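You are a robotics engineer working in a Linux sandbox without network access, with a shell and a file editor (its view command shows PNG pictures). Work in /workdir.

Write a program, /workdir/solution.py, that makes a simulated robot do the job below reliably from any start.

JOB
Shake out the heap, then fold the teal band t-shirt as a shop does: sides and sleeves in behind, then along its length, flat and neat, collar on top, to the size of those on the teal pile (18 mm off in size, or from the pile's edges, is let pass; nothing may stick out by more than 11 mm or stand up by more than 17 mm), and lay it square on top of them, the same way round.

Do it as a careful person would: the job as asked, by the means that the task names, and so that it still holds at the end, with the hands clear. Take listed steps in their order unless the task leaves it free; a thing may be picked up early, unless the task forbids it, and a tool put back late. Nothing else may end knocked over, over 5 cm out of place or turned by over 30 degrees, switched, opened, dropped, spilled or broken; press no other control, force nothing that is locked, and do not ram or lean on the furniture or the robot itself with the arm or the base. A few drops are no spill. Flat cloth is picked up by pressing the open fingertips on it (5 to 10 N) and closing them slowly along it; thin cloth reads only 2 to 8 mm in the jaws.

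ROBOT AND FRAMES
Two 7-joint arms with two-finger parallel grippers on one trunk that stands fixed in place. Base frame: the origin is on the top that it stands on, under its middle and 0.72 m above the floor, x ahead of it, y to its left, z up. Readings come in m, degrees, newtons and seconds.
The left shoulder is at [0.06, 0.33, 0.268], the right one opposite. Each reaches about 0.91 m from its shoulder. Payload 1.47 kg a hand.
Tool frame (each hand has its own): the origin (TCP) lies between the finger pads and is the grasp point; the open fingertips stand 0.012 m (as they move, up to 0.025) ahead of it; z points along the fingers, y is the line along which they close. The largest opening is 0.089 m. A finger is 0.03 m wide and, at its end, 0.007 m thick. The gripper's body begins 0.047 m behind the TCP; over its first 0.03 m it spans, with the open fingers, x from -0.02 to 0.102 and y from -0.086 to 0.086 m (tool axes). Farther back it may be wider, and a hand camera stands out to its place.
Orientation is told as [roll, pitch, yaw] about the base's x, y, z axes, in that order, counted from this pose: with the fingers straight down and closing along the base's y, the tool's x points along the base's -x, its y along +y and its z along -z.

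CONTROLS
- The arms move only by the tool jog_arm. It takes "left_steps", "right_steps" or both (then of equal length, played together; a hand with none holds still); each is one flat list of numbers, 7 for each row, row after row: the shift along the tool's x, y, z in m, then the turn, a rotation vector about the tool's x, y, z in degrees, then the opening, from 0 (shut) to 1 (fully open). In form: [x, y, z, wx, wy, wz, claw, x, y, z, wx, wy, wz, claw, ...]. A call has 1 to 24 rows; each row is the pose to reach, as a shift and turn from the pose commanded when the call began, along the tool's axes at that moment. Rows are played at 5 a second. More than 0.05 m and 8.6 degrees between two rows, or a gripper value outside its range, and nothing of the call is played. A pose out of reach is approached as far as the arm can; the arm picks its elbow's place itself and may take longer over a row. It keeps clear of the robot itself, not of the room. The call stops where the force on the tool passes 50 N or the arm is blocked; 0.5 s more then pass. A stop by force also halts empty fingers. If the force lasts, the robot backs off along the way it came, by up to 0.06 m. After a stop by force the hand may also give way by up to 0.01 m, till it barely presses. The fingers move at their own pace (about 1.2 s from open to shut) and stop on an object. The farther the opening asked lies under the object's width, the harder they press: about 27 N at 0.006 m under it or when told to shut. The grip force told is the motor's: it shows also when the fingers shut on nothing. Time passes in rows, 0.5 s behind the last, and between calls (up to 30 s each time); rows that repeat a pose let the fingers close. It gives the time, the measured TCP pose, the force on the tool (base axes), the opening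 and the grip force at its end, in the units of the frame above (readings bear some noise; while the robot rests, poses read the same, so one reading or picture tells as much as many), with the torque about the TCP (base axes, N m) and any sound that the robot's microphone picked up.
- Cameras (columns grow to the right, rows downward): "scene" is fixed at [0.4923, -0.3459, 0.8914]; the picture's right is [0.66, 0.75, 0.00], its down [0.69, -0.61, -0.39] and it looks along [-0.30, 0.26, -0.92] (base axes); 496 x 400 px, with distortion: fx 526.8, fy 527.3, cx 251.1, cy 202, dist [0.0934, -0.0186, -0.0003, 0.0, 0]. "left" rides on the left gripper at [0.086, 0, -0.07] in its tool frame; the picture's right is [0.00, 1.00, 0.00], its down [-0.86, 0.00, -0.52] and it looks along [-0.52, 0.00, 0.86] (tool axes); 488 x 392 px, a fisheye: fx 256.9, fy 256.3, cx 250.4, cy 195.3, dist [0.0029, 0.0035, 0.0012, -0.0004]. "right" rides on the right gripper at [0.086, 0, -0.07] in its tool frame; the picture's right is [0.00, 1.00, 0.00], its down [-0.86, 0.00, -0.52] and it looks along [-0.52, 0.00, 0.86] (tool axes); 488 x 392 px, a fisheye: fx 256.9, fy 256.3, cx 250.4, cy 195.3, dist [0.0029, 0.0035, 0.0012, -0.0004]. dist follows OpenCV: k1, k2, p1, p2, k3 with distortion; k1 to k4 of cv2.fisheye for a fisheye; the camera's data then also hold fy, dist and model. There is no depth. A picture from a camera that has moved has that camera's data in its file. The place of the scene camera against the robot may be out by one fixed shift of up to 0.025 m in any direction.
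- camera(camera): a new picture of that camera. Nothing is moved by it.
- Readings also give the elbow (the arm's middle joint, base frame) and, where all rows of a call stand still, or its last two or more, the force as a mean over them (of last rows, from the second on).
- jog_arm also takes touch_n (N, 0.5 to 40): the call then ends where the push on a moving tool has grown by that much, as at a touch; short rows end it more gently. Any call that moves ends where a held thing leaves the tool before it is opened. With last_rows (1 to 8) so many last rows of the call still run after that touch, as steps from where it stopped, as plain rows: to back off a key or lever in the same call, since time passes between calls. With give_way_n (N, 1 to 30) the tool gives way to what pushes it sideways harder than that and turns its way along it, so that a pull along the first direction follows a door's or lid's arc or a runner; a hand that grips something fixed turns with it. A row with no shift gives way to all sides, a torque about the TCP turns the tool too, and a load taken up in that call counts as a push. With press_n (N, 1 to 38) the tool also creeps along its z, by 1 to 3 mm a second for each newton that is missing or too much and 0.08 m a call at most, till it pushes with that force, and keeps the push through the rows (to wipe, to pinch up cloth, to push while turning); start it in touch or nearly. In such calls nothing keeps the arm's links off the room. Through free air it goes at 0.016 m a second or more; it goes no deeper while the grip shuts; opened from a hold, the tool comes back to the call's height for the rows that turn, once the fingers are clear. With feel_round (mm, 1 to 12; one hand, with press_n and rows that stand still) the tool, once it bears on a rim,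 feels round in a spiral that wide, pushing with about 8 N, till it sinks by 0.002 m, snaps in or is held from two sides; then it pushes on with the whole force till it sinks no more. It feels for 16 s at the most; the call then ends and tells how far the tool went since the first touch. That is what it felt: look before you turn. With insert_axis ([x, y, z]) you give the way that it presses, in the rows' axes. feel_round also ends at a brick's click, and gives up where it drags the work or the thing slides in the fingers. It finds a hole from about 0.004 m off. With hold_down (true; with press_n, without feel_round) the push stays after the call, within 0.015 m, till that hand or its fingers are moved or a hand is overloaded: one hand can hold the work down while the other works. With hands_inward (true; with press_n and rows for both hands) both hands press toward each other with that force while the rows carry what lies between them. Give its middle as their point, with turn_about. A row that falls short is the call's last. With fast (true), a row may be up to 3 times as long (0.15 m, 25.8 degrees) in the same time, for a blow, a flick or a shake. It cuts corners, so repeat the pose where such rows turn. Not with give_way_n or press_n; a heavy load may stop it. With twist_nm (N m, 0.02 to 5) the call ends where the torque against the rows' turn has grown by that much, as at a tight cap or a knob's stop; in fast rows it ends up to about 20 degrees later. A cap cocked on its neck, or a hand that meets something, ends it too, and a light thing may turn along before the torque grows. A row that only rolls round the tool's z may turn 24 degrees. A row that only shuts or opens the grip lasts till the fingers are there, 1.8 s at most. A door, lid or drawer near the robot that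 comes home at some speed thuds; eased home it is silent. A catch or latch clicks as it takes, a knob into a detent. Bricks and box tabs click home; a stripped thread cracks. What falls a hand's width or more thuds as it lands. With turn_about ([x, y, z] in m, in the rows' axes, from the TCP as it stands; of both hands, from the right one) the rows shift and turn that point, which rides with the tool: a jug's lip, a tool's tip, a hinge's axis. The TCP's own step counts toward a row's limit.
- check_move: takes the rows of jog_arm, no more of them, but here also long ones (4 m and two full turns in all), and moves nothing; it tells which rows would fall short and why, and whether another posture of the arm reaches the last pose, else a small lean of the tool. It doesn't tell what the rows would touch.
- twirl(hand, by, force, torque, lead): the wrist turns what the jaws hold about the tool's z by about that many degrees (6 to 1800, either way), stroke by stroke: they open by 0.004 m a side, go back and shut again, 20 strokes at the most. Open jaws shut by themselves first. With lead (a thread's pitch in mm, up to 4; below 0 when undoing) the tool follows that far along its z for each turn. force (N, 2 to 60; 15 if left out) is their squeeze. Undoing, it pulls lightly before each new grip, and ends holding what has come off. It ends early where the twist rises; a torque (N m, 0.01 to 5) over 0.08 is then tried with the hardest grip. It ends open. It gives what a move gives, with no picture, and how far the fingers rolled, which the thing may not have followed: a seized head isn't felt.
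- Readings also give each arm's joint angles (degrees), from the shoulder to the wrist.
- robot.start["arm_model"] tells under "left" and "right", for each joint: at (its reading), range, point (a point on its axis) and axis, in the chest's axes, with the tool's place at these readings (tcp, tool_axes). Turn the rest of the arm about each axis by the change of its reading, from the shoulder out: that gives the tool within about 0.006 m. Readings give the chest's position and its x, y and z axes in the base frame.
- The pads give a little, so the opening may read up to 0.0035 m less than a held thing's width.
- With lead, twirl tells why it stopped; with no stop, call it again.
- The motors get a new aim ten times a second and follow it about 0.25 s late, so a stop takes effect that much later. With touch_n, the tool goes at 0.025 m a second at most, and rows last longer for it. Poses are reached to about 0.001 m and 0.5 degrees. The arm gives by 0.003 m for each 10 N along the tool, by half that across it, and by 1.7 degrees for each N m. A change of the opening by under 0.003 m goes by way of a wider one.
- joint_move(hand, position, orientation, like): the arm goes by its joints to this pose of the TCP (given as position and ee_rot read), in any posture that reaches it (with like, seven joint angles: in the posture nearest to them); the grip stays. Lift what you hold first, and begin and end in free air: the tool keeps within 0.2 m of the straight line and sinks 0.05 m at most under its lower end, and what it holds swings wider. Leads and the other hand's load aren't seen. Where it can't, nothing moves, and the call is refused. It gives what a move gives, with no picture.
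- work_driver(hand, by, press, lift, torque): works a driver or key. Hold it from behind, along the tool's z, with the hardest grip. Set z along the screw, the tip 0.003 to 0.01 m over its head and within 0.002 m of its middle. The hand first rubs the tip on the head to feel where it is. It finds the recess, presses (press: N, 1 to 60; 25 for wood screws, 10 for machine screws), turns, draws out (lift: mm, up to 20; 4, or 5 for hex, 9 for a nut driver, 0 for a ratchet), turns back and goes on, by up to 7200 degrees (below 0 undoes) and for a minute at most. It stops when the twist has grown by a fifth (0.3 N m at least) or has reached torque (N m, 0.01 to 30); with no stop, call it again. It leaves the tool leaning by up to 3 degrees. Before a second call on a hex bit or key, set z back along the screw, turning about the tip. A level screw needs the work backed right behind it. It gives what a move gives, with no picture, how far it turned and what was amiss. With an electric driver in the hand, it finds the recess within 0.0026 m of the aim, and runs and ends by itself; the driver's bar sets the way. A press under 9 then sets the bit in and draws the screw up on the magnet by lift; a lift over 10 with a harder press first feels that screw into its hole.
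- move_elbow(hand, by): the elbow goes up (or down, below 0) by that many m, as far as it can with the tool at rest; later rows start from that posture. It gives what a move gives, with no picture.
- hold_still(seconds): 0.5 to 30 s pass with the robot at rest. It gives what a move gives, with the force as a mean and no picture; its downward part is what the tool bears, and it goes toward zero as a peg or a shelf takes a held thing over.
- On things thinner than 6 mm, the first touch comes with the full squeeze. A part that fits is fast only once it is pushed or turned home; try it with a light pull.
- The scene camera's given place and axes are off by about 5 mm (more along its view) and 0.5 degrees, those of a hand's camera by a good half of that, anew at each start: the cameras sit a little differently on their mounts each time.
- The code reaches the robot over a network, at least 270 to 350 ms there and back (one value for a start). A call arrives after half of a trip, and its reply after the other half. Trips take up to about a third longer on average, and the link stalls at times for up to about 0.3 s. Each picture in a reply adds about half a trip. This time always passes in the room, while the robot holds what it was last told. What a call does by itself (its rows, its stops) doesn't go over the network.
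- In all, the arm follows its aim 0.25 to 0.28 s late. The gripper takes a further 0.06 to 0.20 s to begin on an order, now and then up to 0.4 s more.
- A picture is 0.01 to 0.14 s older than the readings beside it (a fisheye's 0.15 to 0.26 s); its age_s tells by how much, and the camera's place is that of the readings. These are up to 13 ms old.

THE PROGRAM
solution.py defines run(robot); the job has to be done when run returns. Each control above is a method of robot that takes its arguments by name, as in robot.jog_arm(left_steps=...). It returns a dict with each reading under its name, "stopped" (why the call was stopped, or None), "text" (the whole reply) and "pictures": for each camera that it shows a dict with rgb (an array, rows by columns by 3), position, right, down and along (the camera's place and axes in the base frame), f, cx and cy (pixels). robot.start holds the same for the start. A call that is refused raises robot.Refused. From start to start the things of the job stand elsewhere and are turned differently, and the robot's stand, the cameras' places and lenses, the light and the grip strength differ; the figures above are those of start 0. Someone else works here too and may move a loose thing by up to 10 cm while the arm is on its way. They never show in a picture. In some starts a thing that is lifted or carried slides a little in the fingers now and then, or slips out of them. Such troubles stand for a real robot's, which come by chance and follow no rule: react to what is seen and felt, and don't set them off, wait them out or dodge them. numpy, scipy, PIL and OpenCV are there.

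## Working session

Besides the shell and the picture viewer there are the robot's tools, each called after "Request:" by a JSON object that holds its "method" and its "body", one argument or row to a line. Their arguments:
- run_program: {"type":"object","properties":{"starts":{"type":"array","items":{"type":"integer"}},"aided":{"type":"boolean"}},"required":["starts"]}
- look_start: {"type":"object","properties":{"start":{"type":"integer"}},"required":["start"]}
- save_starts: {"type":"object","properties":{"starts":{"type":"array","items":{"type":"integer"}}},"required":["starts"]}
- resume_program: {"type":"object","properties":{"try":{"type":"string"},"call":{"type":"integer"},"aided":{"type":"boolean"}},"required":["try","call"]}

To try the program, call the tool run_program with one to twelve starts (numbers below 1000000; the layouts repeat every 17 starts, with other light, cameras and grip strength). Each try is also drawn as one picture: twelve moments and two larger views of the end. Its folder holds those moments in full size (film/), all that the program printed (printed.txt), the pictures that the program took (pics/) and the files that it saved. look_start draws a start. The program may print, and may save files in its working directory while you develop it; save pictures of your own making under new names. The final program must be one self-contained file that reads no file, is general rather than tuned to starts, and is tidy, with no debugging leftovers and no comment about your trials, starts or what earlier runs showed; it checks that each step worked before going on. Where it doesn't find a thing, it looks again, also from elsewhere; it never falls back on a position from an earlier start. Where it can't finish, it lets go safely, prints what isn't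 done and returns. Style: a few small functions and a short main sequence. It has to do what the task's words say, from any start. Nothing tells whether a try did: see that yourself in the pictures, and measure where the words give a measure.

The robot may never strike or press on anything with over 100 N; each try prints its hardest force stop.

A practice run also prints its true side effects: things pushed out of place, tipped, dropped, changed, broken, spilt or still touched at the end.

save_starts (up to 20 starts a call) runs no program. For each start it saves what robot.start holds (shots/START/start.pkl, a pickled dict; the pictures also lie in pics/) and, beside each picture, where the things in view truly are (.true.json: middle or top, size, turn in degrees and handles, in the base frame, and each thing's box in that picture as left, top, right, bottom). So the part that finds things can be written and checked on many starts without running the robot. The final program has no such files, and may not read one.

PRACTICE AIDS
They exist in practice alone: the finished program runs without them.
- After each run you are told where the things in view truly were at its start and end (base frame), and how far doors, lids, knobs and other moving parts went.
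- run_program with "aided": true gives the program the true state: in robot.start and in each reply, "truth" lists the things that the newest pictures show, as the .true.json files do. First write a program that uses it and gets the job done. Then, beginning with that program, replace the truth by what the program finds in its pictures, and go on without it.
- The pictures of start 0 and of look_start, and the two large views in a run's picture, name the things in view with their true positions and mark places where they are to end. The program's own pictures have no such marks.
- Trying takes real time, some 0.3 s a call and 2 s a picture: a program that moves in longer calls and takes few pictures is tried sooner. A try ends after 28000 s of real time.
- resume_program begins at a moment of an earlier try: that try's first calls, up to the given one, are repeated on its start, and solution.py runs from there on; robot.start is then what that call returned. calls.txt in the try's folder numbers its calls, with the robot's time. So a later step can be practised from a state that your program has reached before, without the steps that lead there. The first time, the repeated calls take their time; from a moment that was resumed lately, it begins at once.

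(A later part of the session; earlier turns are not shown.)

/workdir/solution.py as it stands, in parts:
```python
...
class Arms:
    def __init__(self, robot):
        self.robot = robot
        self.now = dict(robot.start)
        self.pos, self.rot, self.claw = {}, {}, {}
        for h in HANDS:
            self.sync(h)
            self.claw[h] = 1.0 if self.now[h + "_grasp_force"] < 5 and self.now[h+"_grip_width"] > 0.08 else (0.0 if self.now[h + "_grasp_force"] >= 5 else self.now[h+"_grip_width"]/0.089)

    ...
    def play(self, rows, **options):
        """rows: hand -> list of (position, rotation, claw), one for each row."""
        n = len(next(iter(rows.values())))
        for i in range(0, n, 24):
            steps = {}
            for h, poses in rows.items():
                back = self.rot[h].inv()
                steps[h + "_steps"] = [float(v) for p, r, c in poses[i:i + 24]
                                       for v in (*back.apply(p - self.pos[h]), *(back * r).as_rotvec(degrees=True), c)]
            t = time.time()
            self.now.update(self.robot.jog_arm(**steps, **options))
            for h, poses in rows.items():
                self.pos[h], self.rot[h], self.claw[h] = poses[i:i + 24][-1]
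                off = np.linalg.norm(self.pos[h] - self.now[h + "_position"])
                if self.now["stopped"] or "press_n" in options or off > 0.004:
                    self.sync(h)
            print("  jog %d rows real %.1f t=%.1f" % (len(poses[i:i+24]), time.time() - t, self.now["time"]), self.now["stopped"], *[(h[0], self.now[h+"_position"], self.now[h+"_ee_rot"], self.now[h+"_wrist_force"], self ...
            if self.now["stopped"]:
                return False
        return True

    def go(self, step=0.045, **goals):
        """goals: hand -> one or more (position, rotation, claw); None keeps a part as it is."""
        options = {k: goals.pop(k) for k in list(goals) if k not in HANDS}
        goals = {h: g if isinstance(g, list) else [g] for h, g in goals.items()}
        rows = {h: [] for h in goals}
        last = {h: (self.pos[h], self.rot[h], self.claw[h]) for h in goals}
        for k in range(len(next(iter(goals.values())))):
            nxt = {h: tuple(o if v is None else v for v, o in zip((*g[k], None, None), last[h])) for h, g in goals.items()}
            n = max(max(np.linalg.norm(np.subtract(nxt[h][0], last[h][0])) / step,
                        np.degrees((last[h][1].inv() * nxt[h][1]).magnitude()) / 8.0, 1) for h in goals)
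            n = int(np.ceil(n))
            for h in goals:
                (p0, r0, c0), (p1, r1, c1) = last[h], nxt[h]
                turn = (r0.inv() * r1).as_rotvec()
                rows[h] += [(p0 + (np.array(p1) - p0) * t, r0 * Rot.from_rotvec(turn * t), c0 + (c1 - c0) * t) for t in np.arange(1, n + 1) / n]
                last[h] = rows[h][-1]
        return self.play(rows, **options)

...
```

View /workdir/view/a.png

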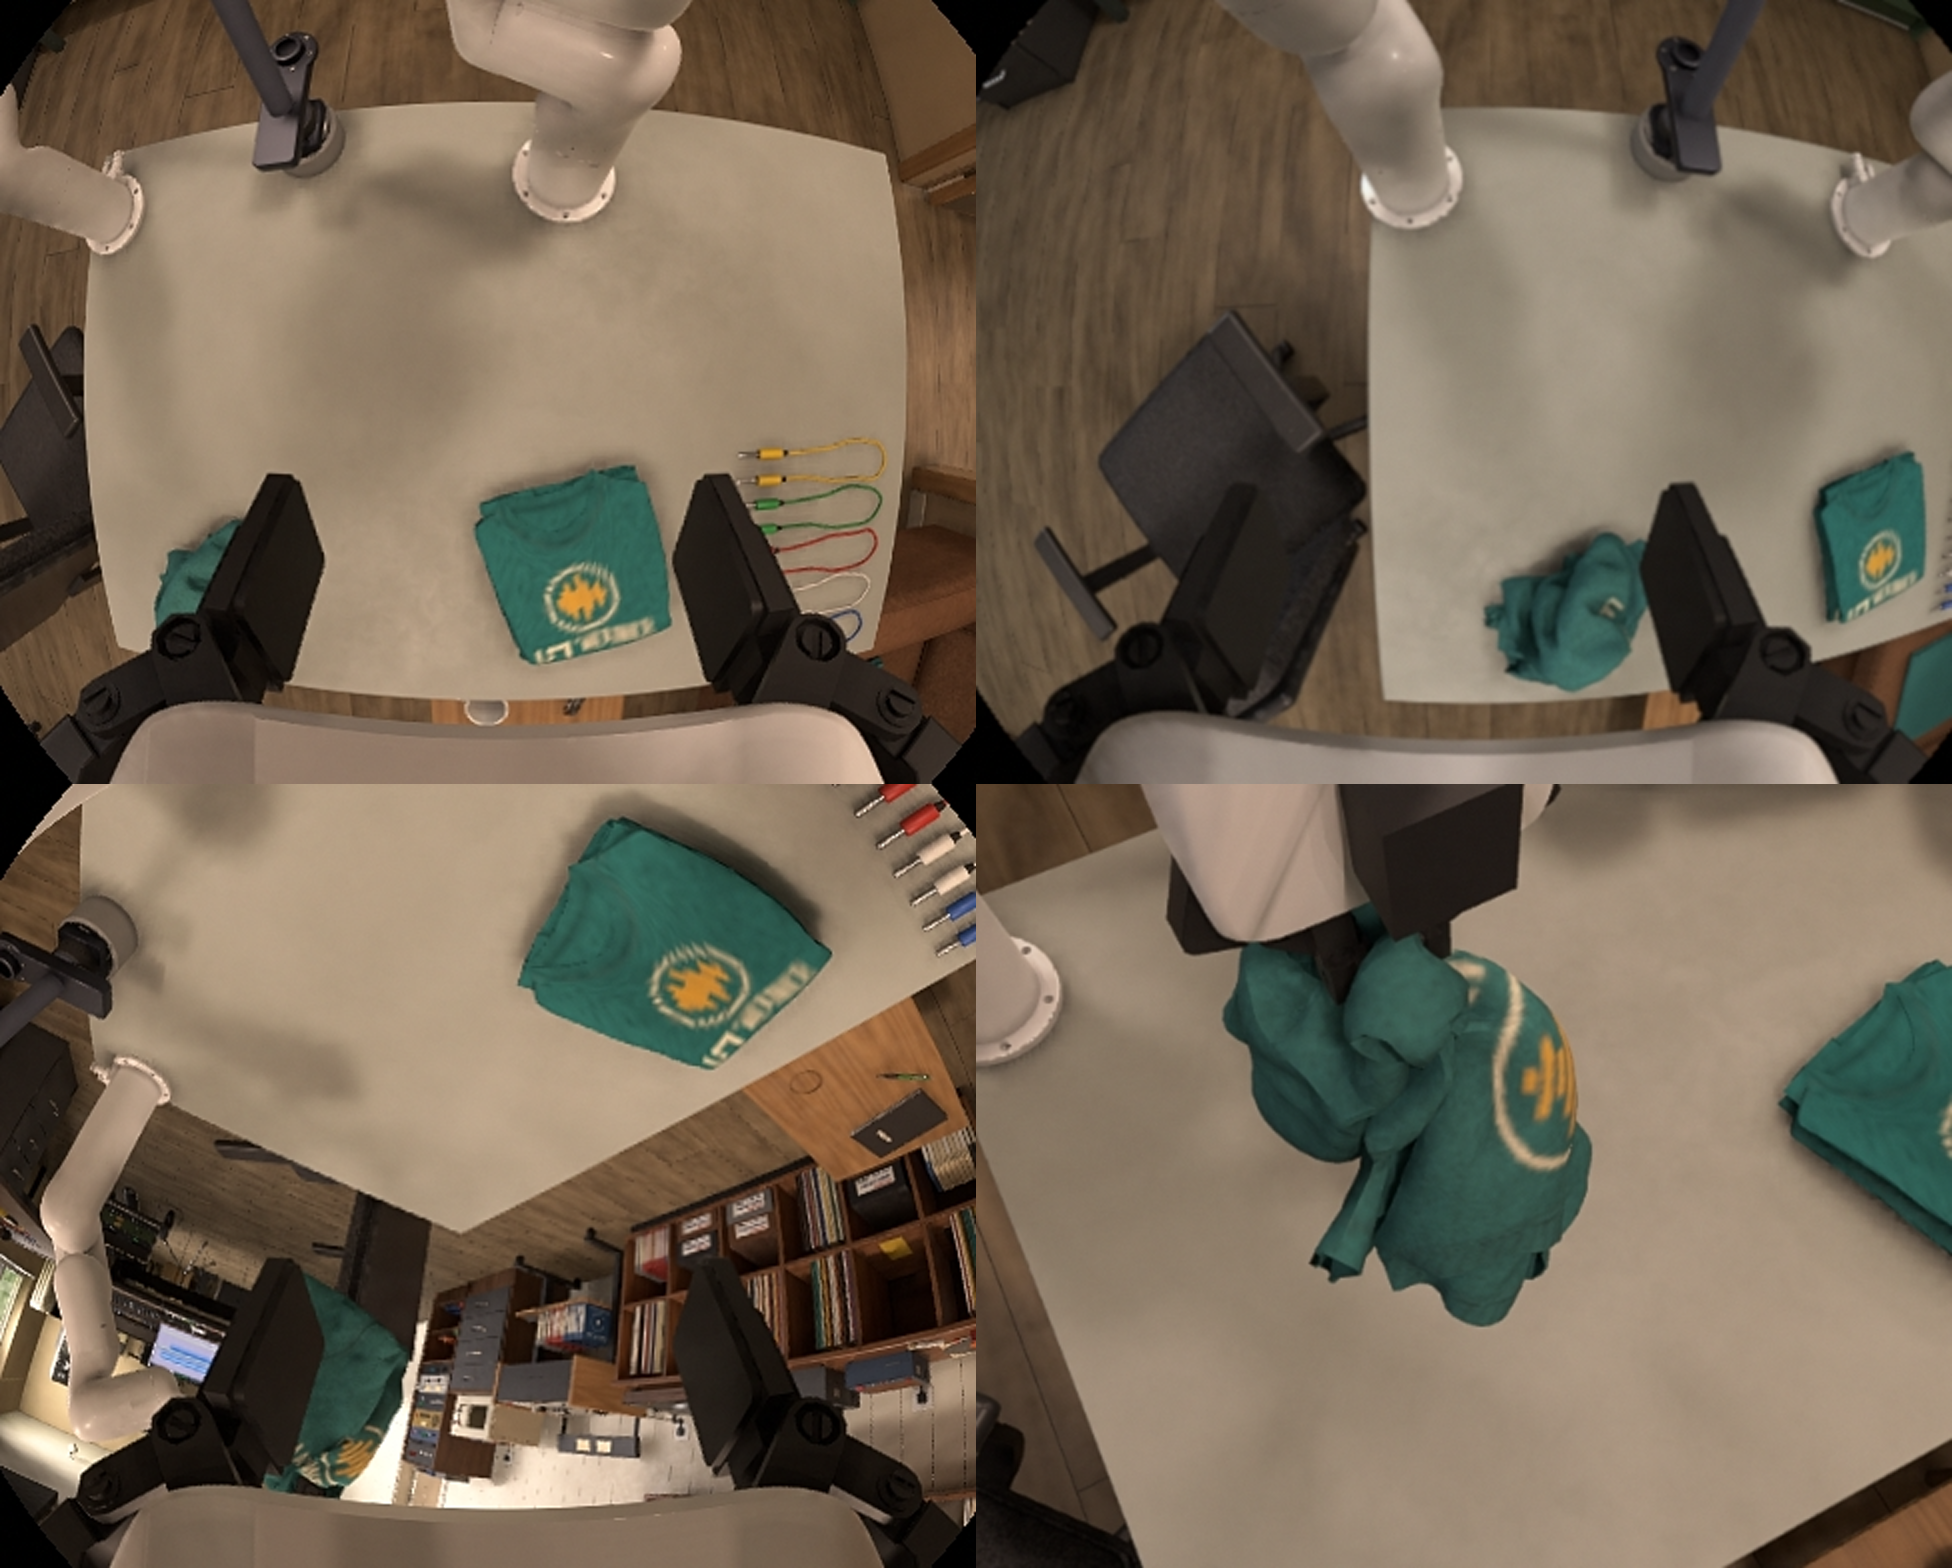

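Request:
{"method": "save_starts", "body": {
  "starts": [17,18,19,20,21,22,37,54,71,1003,1004,1005,1006,1007,1008]
}}

```text
shots/17: start.pkl, pics/000_scene.true.json, pics/000_right.true.json, pics/000_left.true.json
shots/18: start.pkl, pics/000_scene.true.json, pics/000_right.true.json, pics/000_left.true.json
shots/19: start.pkl, pics/000_scene.true.json, pics/000_right.true.json, pics/000_left.true.json
shots/20: start.pkl, pics/000_scene.true.json, pics/000_right.true.json, pics/000_left.true.json
shots/21: start.pkl, pics/000_scene.true.json, pics/000_right.true.json, pics/000_left.true.json
shots/22: start.pkl, pics/000_scene.true.json, pics/000_right.true.json, pics/000_left.true.json
shots/37: start.pkl, pics/000_scene.true.json, pics/000_right.true.json, pics/000_left.true.json
shots/54: start.pkl, pics/000_scene.true.json, pics/000_right.true.json, pics/000_left.true.json
shots/71: start.pkl, pics/000_scene.true.json, pics/000_right.true.json, pics/000_left.true.json
shots/1003: start.pkl, pics/000_scene.true.json, pics/000_right.true.json, pics/000_left.true.json
shots/1004: start.pkl, pics/000_scene.true.json, pics/000_right.true.json, pics/000_left.true.json
shots/1005: start.pkl, pics/000_scene.true.json, pics/000_right.true.json, pics/000_left.true.json
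shots/1006: start.pkl, pics/000_scene.true.json, pics/000_right.true.json, pics/000_left.true.json
shots/1007: start.pkl, pics/000_scene.true.json, pics/000_right.true.json, pics/000_left.true.json
shots/1008: start.pkl, pics/000_scene.true.json, pics/000_right.true.json, pics/000_left.true.json
```

```bash
cd /workdir; python3 - <<'E'
import json,pickle
for i in [17, 18, 19, 20, 21, 22, 37, 54, 71, 1003, 1004, 1005, 1006, 1007, 1008]:
    s=pickle.load(open(f'/workdir/shots/{i}/start.pkl','rb'))
    d={}
    for c in ['scene','left','right']:
        t=json.load(open(f'/workdir/shots/{i}/pics/000_{c}.true.json'))
        for o in t['things']:
            d[json.dumps({k:v for k,v in o.items() if k in('centre','neck','yaw')})]=1
    print(i,i%17,s['left_position'],s['right_position'],s['pictures']['scene']['position'],*d)
for i in range(17):
    s=pickle.load(open(f'/workdir/shots/{i}/start.pkl','rb'))
    print(i,s['left_joint angles'],s['right_joint angles'],s['left_ee_rot'],s['right_ee_rot'])
E
```

```text
17 0 [0.3906, -0.0289, 0.3129] [0.3374, -0.4082, 0.3758] [ 0.1997 -0.075   0.8698] {"centre": [0.406, -0.232, 0.035], "neck": [0.499, -0.283, 0.002]} {"centre": [0.367, 0.268, 0.031], "yaw": 93.0} {"centre": [0.368, 0.262, 0.01], "yaw": 91.0}
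18 1 [0.3173, 0.0433, 0.3759] [0.4558, -0.4868, 0.306] [ 0.5879 -0.2649  0.9207] {"centre": [0.527, -0.137, 0.035], "neck": [0.607, -0.206, 0.002]} {"centre": [0.412, 0.301, 0.031], "yaw": 95.0}
19 2 [0.3869, -0.0596, 0.3245] [0.4277, -0.5113, 0.3644] [ 0.4225 -0.4936  0.885 ] {"centre": [0.47, -0.147, 0.035], "neck": [0.557, -0.208, 0.002]} {"centre": [0.372, 0.262, 0.031], "yaw": 76.0} {"centre": [0.373, 0.262, 0.01], "yaw": 73.0}
20 3 [0.3887, 0.4174, 0.3348] [0.386, -0.0659, 0.2813] [0.3285 0.1722 0.9798] {"centre": [0.269, 0.019, 0.035], "neck": [0.374, 0.004, 0.002]}
21 4 [0.462, -0.0274, 0.2818] [0.3941, -0.464, 0.3503] [ 0.2829 -0.1124  0.8808] {"centre": [0.409, -0.328, 0.035], "neck": [0.472, -0.414, 0.002]} {"centre": [0.358, 0.209, 0.031], "yaw": 105.0} {"centre": [0.359, 0.2, 0.01], "yaw": 102.0}
22 5 [0.4621, 0.0264, 0.3356] [0.4246, -0.3639, 0.3227] [ 0.4673 -0.1411  0.8722] {"centre": [0.525, -0.114, 0.035], "neck": [0.601, -0.188, 0.002]}
37 3 [0.3535, 0.299, 0.3333] [0.4629, 0.0083, 0.3148] [ 0.3256 -0.0351  0.9337] {"centre": [0.269, 0.019, 0.035], "neck": [0.374, 0.004, 0.002]}
54 3 [0.504, 0.3657, 0.2794] [0.3895, -0.0404, 0.3264] [0.5529 0.1323 0.9633] {"centre": [0.269, 0.019, 0.035], "neck": [0.374, 0.004, 0.002]}
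71 3 [0.4537, 0.4524, 0.2799] [0.4617, -0.0317, 0.2939] [0.461  0.2508 0.9994] {"centre": [0.269, 0.019, 0.035], "neck": [0.374, 0.004, 0.002]}
1003 0 [0.4617, -0.0288, 0.3516] [0.3654, -0.4191, 0.3642] [ 0.2587 -0.1839  0.9147] {"centre": [0.406, -0.232, 0.035], "neck": [0.499, -0.283, 0.002]} {"centre": [0.367, 0.268, 0.031], "yaw": 93.0}
1004 1 [0.3876, 0.0561, 0.3369] [0.3662, -0.2835, 0.3124] [ 0.6231 -0.1327  0.8143] {"centre": [0.527, -0.137, 0.035], "neck": [0.607, -0.206, 0.002]} {"centre": [0.412, 0.301, 0.031], "yaw": 95.0} {"centre": [0.411, 0.294, 0.01], "yaw": 93.0}
1005 2 [0.4627, -0.0077, 0.3551] [0.4453, -0.495, 0.3758] [ 0.1152 -0.2679  0.9158] {"centre": [0.47, -0.147, 0.035], "neck": [0.557, -0.208, 0.002]} {"centre": [0.372, 0.262, 0.031], "yaw": 76.0} {"centre": [0.373, 0.262, 0.01], "yaw": 73.0}
1006 3 [0.3726, 0.2747, 0.3541] [0.461, -0.0401, 0.3403] [0.0843 0.1788 0.91  ] {"centre": [0.269, 0.019, 0.035], "neck": [0.374, 0.004, 0.002]}
1007 4 [0.4625, -0.0153, 0.2838] [0.4083, -0.4712, 0.2733] [ 0.3715 -0.2867  0.8979] {"centre": [0.409, -0.328, 0.035], "neck": [0.472, -0.414, 0.002]} {"centre": [0.358, 0.209, 0.031], "yaw": 105.0} {"centre": [0.359, 0.2, 0.01], "yaw": 102.0}
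1008 5 [0.5142, -0.0067, 0.2715] [0.4021, -0.4092, 0.2963] [ 0.5336 -0.3543  0.848 ] {"centre": [0.525, -0.114, 0.035], "neck": [0.601, -0.188, 0.002]} {"centre": [0.417, 0.357, 0.031], "yaw": 111.0}
0 [33.0, 9.2, 7.7, 91.5, -1.3, 79.4, -139.2] [-53.2, -35.1, 19.7, 124.5, 11.2, 89.0, 143.0] [0.0, 0.0, -0.1] [0.0, 0.0, 0.0]
1 [30.3, 10.5, 11.3, 83.2, -2.1, 86.5, -138.4] [-64.7, -19.6, 38.8, 121.9, 12.6, 74.0, 148.8] [0.0, 0.0, 0.0] [0.0, 0.0, 0.0]
2 [41.9, 2.1, 5.2, 90.4, -0.2, 87.4, -132.9] [-70.1, -16.3, 39.7, 108.9, 10.4, 83.8, 147.3] [0.0, 0.0, -0.1] [0.0, 0.0, 0.0]
3 [-44.2, -6.2, 28.2, 115.7, 3.1, 69.9, 162.7] [31.3, 8.9, 9.2, 94.8, -1.5, 76.4, -139.2] [0.0, 0.0, 0.0] [0.0, 0.0, 0.0]
4 [43.9, 4.5, 5.5, 99.0, -0.4, 76.5, -130.5] [-76.3, -22.8, 49.3, 123.4, 17.9, 72.7, 145.2] [0.0, 0.0, 0.0] [0.0, 0.0, -0.1]
5 [32.6, -11.0, 6.0, 110.7, 1.2, 80.3, -141.7] [71.1, -51.4, -38.6, 127.1, -29.4, 96.3, -138.9] [0.0, 0.0, 0.0] [0.0, 0.0, 0.0]
6 [42.5, -15.5, 5.5, 108.6, 1.5, 86.9, -132.3] [71.7, -53.4, -38.5, 127.5, -30.3, 97.9, -138.1] [0.0, 0.0, 0.0] [0.0, 0.0, 0.0]
7 [25.5, 9.7, 15.7, 82.8, -2.6, 87.9, -138.9] [70.1, -52.4, -38.6, 128.9, -29.8, 95.7, -139.0] [0.0, 0.0, -0.1] [0.0, 0.0, 0.0]
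8 [39.9, -11.2, -0.7, 117.4, -0.1, 73.8, -140.7] [-61.2, -32.3, 35.8, 121.0, 18.3, 86.4, 148.9] [0.0, 0.0, 0.0] [0.0, 0.0, 0.0]
9 [39.8, -12.8, -1.5, 109.2, -0.3, 83.6, -141.7] [70.9, -48.9, -39.3, 127.4, -28.6, 93.7, -139.4] [0.0, 0.0, 0.0] [0.0, 0.0, 0.0]
10 [43.7, -16.7, 3.9, 110.5, 1.1, 86.2, -132.6] [-60.9, -28.5, 39.1, 129.8, 18.3, 73.9, 149.3] [0.0, 0.0, 0.0] [0.0, 0.0, 0.0]
11 [35.8, -5.5, 17.7, 98.5, 1.7, 86.8, -126.7] [-54.0, -39.9, 25.6, 129.6, 16.2, 87.5, 145.4] [0.0, 0.0, 0.0] [0.0, -0.1, 0.0]
12 [43.4, 2.0, 4.2, 97.9, -0.1, 80.1, -132.3] [-54.8, -31.4, 16.0, 122.2, 8.3, 88.2, 138.7] [0.0, 0.0, 0.0] [0.0, 0.0, 0.0]
13 [37.1, -6.7, 4.6, 106.5, 0.5, 80.2, -138.4] [70.5, -50.2, -40.3, 130.6, -29.9, 91.6, -138.9] [0.0, 0.0, 0.0] [-0.1, -0.1, -0.1]
14 [39.8, -11.4, -0.8, 120.0, -0.2, 71.4, -141.0] [64.1, -39.3, -45.7, 129.5, -27.3, 81.3, -149.8] [0.0, 0.0, -0.1] [0.0, 0.0, 0.0]
15 [41.2, -17.1, 5.7, 110.0, 1.7, 87.0, -133.4] [71.4, -54.2, -38.4, 128.2, -30.6, 97.9, -138.1] [0.0, 0.0, 0.0] [0.0, 0.0, -0.1]
16 [47.5, 6.6, 3.2, 98.8, -0.4, 74.6, -129.2] [-58.0, -23.3, 21.9, 119.9, 8.6, 82.0, 141.1] [0.0, 0.0, 0.0] [0.0, 0.0, 0.0]
```

```bash
cd /workdir; cat > dev/kin.py <<'E'
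import pickle,numpy as np
from scipy.spatial.transform import Rotation as Rot
from scipy.optimize import least_squares
M=pickle.load(open('/workdir/shots/0/start.pkl','rb'))['arm_model']
CH=np.array([0,0,0.268])
def fk(h,q):
    m=M[h]; R=np.eye(3); t=np.zeros(3); pts=[]; axs=[]
    for p,a,q0,qq in zip(m['point'],m['axis'],m['at'],q):
        p=np.array(p);a=np.array(a)/np.linalg.norm(a)
        pts.append(R@p+t+CH); axs.append(R@a)
        r=Rot.from_rotvec(a*np.radians(qq-q0)).as_matrix()
        t=R@(p-r@p)+t; R=R@r
    return R@np.array(m['tcp'])+t+CH, R@np.array(m['tool_axes']).T, np.array(pts), np.array(axs)
def ik(h,p,rot,q0,w=0.002):
    lim=np.array(M[h]['range'])
    def f(q):
        a,R,_,_=fk(h,q)
        return np.r_[(a-p)*10,Rot.from_matrix(R@rot.as_matrix().T).as_rotvec()*3,np.radians(q-q0)*w*10]
    r=least_squares(f,np.clip(q0,lim[:,0]+1,lim[:,1]-1),bounds=(lim[:,0],lim[:,1]),x_scale=50,max_nfev=60)
    return r.x,np.linalg.norm(r.fun[:3])/10,np.degrees(np.linalg.norm(r.fun[3:6])/3)
if __name__=='__main__':
    np.set_printoptions(precision=3,suppress=True)
    for h in M:
        for q in [[0,0,0,90,0,90,0],[30,0,0,90,0,90,0],[0,0,0,90,0,90,30],[0,0,0,90,0,60,0],[0,0,0,90,0,0,0],[0,20,0,90,0,90,0],[0,0,0,60,0,90,0]]:
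            p,R,pts,_=fk(h,q); print(h,q,p,'x',R[:,0],'z',R[:,2],'elbow',pts[3],'wrist',pts[5])
    print(fk('right',[115.1, -11.9, -91.3, 67.6, 1.3, 139.4, -152.7])[0], fk('left',[109.4, -104.8, -21.7, 112.4, -55.2, 130.1, -175.1])[0])
E
python3 dev/kin.py
```

```text
left [0, 0, 0, 90, 0, 90, 0] [0.531 0.33  0.392] x [1. 0. 0.] z [ 0. -0. -1.] elbow [0.113 0.33  0.561] wrist [0.455 0.33  0.639]
left [30, 0, 0, 90, 0, 90, 0] [0.468 0.095 0.392] x [ 0.866 -0.5    0.   ] z [ 0. -0. -1.] elbow [0.105 0.304 0.561] wrist [0.402 0.133 0.639]
left [0, 0, 0, 90, 0, 90, 30] [0.531 0.33  0.392] x [0.866 0.5   0.   ] z [ 0. -0. -1.] elbow [0.113 0.33  0.561] wrist [0.455 0.33  0.639]
left [0, 0, 0, 90, 0, 60, 0] [0.644 0.33  0.463] x [0.866 0.    0.5  ] z [ 0.5    0.    -0.866] elbow [0.113 0.33  0.561] wrist [0.455 0.33  0.639]
left [0, 0, 0, 90, 0, 0, 0] [0.702 0.33  0.715] x [-0.  0.  1.] z [1. 0. 0.] elbow [0.113 0.33  0.561] wrist [0.455 0.33  0.639]
left [0, 20, 0, 90, 0, 90, 0] [0.545 0.33  0.223] x [ 0.94   0.    -0.342] z [-0.342 -0.    -0.94 ] elbow [0.21  0.33  0.525] wrist [0.558 0.33  0.481]
left [0, 0, 0, 60, 0, 90, 0] [0.559 0.33  0.624] x [0.866 0.    0.5  ] z [ 0.5   -0.    -0.866] elbow [0.113 0.33  0.561] wrist [0.37  0.33  0.799]
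right [0, 0, 0, 90, 0, 90, 0] [ 0.531 -0.33   0.392] x [ 1. -0.  0.] z [ 0. -0. -1.] elbow [ 0.113 -0.33   0.561] wrist [ 0.455 -0.33   0.639]
right [30, 0, 0, 90, 0, 90, 0] [ 0.468 -0.094  0.392] x [0.866 0.5   0.   ] z [ 0. -0. -1.] elbow [ 0.106 -0.304  0.561] wrist [ 0.402 -0.133  0.639]
right [0, 0, 0, 90, 0, 90, 30] [ 0.531 -0.33   0.392] x [ 0.866 -0.5    0.   ] z [ 0. -0. -1.] elbow [ 0.113 -0.33   0.561] wrist [ 0.455 -0.33   0.639]
right [0, 0, 0, 90, 0, 60, 0] [ 0.644 -0.33   0.463] x [ 0.866 -0.     0.5  ] z [ 0.5   -0.    -0.866] elbow [ 0.113 -0.33   0.561] wrist [ 0.455 -0.33   0.639]
right [0, 0, 0, 90, 0, 0, 0] [ 0.702 -0.33   0.715] x [-0. -0.  1.] z [ 1. -0.  0.] elbow [ 0.113 -0.33   0.561] wrist [ 0.455 -0.33   0.639]
right [0, 20, 0, 90, 0, 90, 0] [ 0.545 -0.33   0.223] x [ 0.94  -0.    -0.342] z [-0.342 -0.    -0.94 ] elbow [ 0.21  -0.33   0.525] wrist [ 0.558 -0.33   0.481]
right [0, 0, 0, 60, 0, 90, 0] [ 0.56  -0.33   0.624] x [ 0.866 -0.     0.5  ] z [ 0.5   -0.    -0.866] elbow [ 0.113 -0.33   0.561] wrist [ 0.37  -0.33   0.799]
[ 0.349 -0.251  0.503] [0.381 0.412 0.389]
```

```bash
cd /workdir; cat > dev/lib1.py <<'E'
import time, os, re, pickle
import numpy as np
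import cv2
from scipy import ndimage
from scipy.spatial.transform import Rotation as Rot

HANDS = ("left", "right")
OTHER = {"left": "right", "right": "left"}
SIDE = {"left": 1, "right": -1}
SHOULDER = {h: np.array([0.06, 0.33 * SIDE[h]]) for h in HANDS}
JAW = 0.089
START = int(re.findall(r"start(\d+)", os.getcwd())[-1]) if "start" in os.getcwd() else -1


def unit(deg):
    return np.array([np.cos(np.radians(deg)), np.sin(np.radians(deg))])


def bearing(v):
    return np.degrees(np.arctan2(v[1], v[0]))


def wrap(deg, span=360):
    return (deg + span / 2) % span - span / 2


def aim(heading, tilt=0.0, lean=None):
    """Tool turned with its camera toward heading, the fingers leaning by tilt toward lean."""
    lean = heading if lean is None else lean
    return Rot.from_rotvec(np.r_[unit(lean - 90), 0] * tilt, degrees=True) * Rot.from_euler("xz", [180, heading], degrees=True)


def outward(h, xy):
    return bearing(np.asarray(xy)[:2] - SHOULDER[h])


def tip_ahead(claw):
    return 0.012 + 0.013 * (1 - claw ** 2)


class Arms:
    def __init__(self, robot):
        self.robot = robot
        self.now = dict(robot.start)
        self.pos, self.rot, self.claw = {}, {}, {}
        self.t0 = time.time()
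        for h in HANDS:
            self.sync(h)
            self.claw[h] = 0.0 if self.now[h + "_grasp_force"] >= 5 else min(1.0, self.now[h + "_grip_width"] / JAW)

    def sync(self, h):
        self.pos[h] = np.array(self.now[h + "_position"])
        self.rot[h] = Rot.from_euler("xyz", self.now[h + "_ee_rot"], degrees=True) * aim(180)

    def log(self, what, hands=()):
        notes = [l for l in self.now["text"].split("\n") if not re.match(r"(time|left_|right_|chest|left joints|right joints)", l)]
        print("  [%4.0f] t=%.1f %s" % (time.time() - self.t0, self.now["time"], what), self.now["stopped"] or "",
              *["%s %s F%s w%.1f q%s" % (h[0].upper(), self.now[h + "_position"], self.now[h + "_wrist_force"], 1000 * self.now[h + "_grip_width"], np.round(self.now[h + "_joint angles"]).astype(int).tolist()) for h in hands], *notes, flush=True)

    def play(self, rows, **options):
        """rows: hand -> list of (position, rotation, claw), one for each row."""
        n = len(next(iter(rows.values())))
        for i in range(0, n, 24):
            steps = {}
            for h, poses in rows.items():
                back = self.rot[h].inv()
                steps[h + "_steps"] = [float(v) for p, r, c in poses[i:i + 24]
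                                       for v in (*back.apply(p - self.pos[h]), *(back * r).as_rotvec(degrees=True), np.clip(c, 0, 1))]
            self.now.update(self.robot.jog_arm(**steps, **options))
            for h, poses in rows.items():
                self.pos[h], self.rot[h], self.claw[h] = poses[i:i + 24][-1]
                off = np.linalg.norm(self.pos[h] - self.now[h + "_position"])
                if self.now["stopped"] or "press_n" in options or off > 0.006:
                    self.sync(h)
            self.log("jog %d %s" % (len(poses[i:i + 24]), options or ""), rows)
            if self.now["stopped"]:
                return False
        return True

    def go(self, step=0.045, turn=8.0, **goals):
        """goals: hand -> one or more (position, rotation, claw); None keeps a part as it is."""
        options = {k: goals.pop(k) for k in list(goals) if k not in HANDS}
        goals = {h: g if isinstance(g, list) else [g] for h, g in goals.items()}
        rows = {h: [] for h in goals}
        last = {h: (self.pos[h], self.rot[h], self.claw[h]) for h in goals}
        for k in range(max(len(g) for g in goals.values())):
            nxt = {h: tuple(o if v is None else v for v, o in zip((*(g[k] if k < len(g) else ()), None, None, None), last[h])) for h, g in goals.items()}
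            n = int(np.ceil(max(max(np.linalg.norm(np.subtract(nxt[h][0], last[h][0])) / step,
                                    np.degrees((last[h][1].inv() * nxt[h][1]).magnitude()) / turn, 1) for h in goals)))
            for h in goals:
                (p0, r0, c0), (p1, r1, c1) = last[h], nxt[h]
                spin = (r0.inv() * r1).as_rotvec()
                rows[h] += [(p0 + (np.array(p1) - p0) * t, r0 * Rot.from_rotvec(spin * t), c0 + (c1 - c0) * t) for t in np.arange(1, n + 1) / n]
                last[h] = rows[h][-1]
        return self.play(rows, **options)

    def swing(self, h, pos, rot):
        like = [-SIDE[h] * outward(h, pos), 0, 0, 90, 0, 70, 0]
        self.now.update(self.robot.joint_move(hand=h, position=[float(v) for v in pos], orientation=(rot * aim(180).inv()).as_euler("xyz", degrees=True).tolist(), like=like))
        self.sync(h)
        self.log("swing", [h])

    def shot(self, cam):
        r = self.robot.camera(camera=cam)
        self.now.update(r)
        self.log("cam " + cam)
        for o in r.get("truth", []):
            if "band" in o["name"]:
                self.truth = o
                print("     truth own", o["own_corners"], "neck", o["neck"], "open", o["lies_open"], "top", o["top_z"])
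        return r["pictures"][cam]


def project(pic, points):
    d = np.asarray(points, float) - pic["position"]
    x, y, z = d @ pic["right"], d @ pic["down"], d @ pic["along"]
    r = np.hypot(x, y) + 1e-12
    t, k = np.arctan2(r, z), pic["dist"]
    s = t * (1 + k[0] * t ** 2 + k[1] * t ** 4 + k[2] * t ** 6 + k[3] * t ** 8) / r
    return np.stack([x * s * pic["f"] + pic["cx"], y * s * pic["fy"] + pic["cy"]], -1)


RES, X1, Y1 = 0.002, 0.85, 0.6
GRID = np.dstack(np.meshgrid(X1 - RES * np.arange(450), Y1 - RES * np.arange(600), indexing="ij"))


def ortho(pic, z=0.0):
    uv = project(pic, np.dstack([GRID, np.full(GRID.shape[:2], z)])).astype("f4")
    return cv2.remap(pic["rgb"], uv[..., 0], uv[..., 1], cv2.INTER_LINEAR)


def teal(rgb):
    r, g, b = np.moveaxis(cv2.GaussianBlur(rgb, (0, 0), 0.7).astype(float), -1, 0)
    return (g - r > 0.2 * (g + r) + 3) & (g > 18)


def blobs(mask, least=0.001):
    mask = ndimage.binary_fill_holes(ndimage.binary_closing(mask, iterations=2))
    lab, n = ndimage.label(mask)
    return [m for m in (lab == i for i in range(1, n + 1)) if m.sum() * RES ** 2 > least]


def pinch(a, force=7, **spots):
    """spots: hand -> (xy, rotation, claw, surface height)."""
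    a.go(**{h: [(np.r_[xy, z + 0.10], r, c), (np.r_[xy, z + tip_ahead(c) + 0.004],)] for h, (xy, r, c, z) in spots.items()})
    a.play({h: [(a.pos[h], a.rot[h], c * k) for k in (1, 1, 1, .8, .6, .4, .2, 0, 0)] for h, (xy, r, c, z) in spots.items()}, press_n=force)
    return {h: a.now[h + "_grip_width"] for h in spots}


def shake(a, hands, d, times=2):
    a.play({h: [(a.pos[h] + np.array(d) * k, a.rot[h], 0) for k in [-1, 0] * times] for h in hands}, fast=True)
E
cat > dev/x2.py <<'E'

def over(h, xy, z=0.5, tilt=14):
    hd = outward(h, xy)
    return (np.r_[np.array(xy) - 0.0 * unit(hd), z], aim(hd, tilt), 1.0)


def run(robot):
    a = Arms(robot)
    a.swing("right", [0.36, -0.28, 0.42], aim(10, 14))
    a.swing("left", [0.36, 0.2, 0.42], aim(-20, 14))
    a.shot("left"); a.shot("right")
    t = a.truth
    c = np.array(t["centre"][:2])
    k = {9: 0, 10: 2, 13: 3, 14: 4, 15: 5, 7: 2}[START]
    p = np.array((t["own_corners"] + [t["neck"], t["centre"]])[k][:2])
    hd = outward("right", p)
    if k < 5:
        close = bearing(c - p)
        hd += wrap(close + 90 - hd, 180)
        p = p + 0.01 * unit(close)
        pinch(a, right=(p, aim(hd), 0.6, 0.003))
    else:
        a.go(right=[(np.r_[p, 0.2], aim(hd), 0.6), (np.r_[p, 0.12],)])
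        a.go(right=(None, None, 0))
    top = np.array([0.5, -0.18, 0.68])
    hd = outward("right", top)
    a.go(right=[(np.r_[p, 0.2],), (top, aim(hd, 65))], left=[(), ([0.36, 0.22, 0.35], aim(-70, 60))])
    a.shot("left")
    shake(a, ["right"], [0, 0, 0.14], 3)
    a.shot("left")
    low = min(v[2] for v in a.truth["own_corners"])
    L = 0.68 - low
    end = np.array([0.5, -0.18]) + 0.45 * unit(150)
    a.go(right=[(np.r_[0.55, -0.2, L + 0.0],), (np.r_[0.25, -0.0, max(0.12, L - 0.38)], aim(outward("right", [0.25, 0.0]), 20))], left=[(), over("left", [0.42, 0.1])])
    a.shot("left"); a.shot("scene")
E
cat dev/lib1.py dev/x2.py > solution.py; python3 -c "
import solution as s, numpy as np
print(s.aim(0,30).as_matrix().round(2), s.aim(180).as_matrix().round(2), s.aim(90,30).as_matrix().round(2))"
```

```text
[[ 0.87 -0.    0.5 ]
 [-0.   -1.   -0.  ]
 [ 0.5   0.   -0.87]] [[-1.  0.  0.]
 [ 0.  1.  0.]
 [ 0.  0. -1.]] [[ 0.    1.    0.  ]
 [ 0.87 -0.    0.5 ]
 [ 0.5   0.   -0.87]]
```

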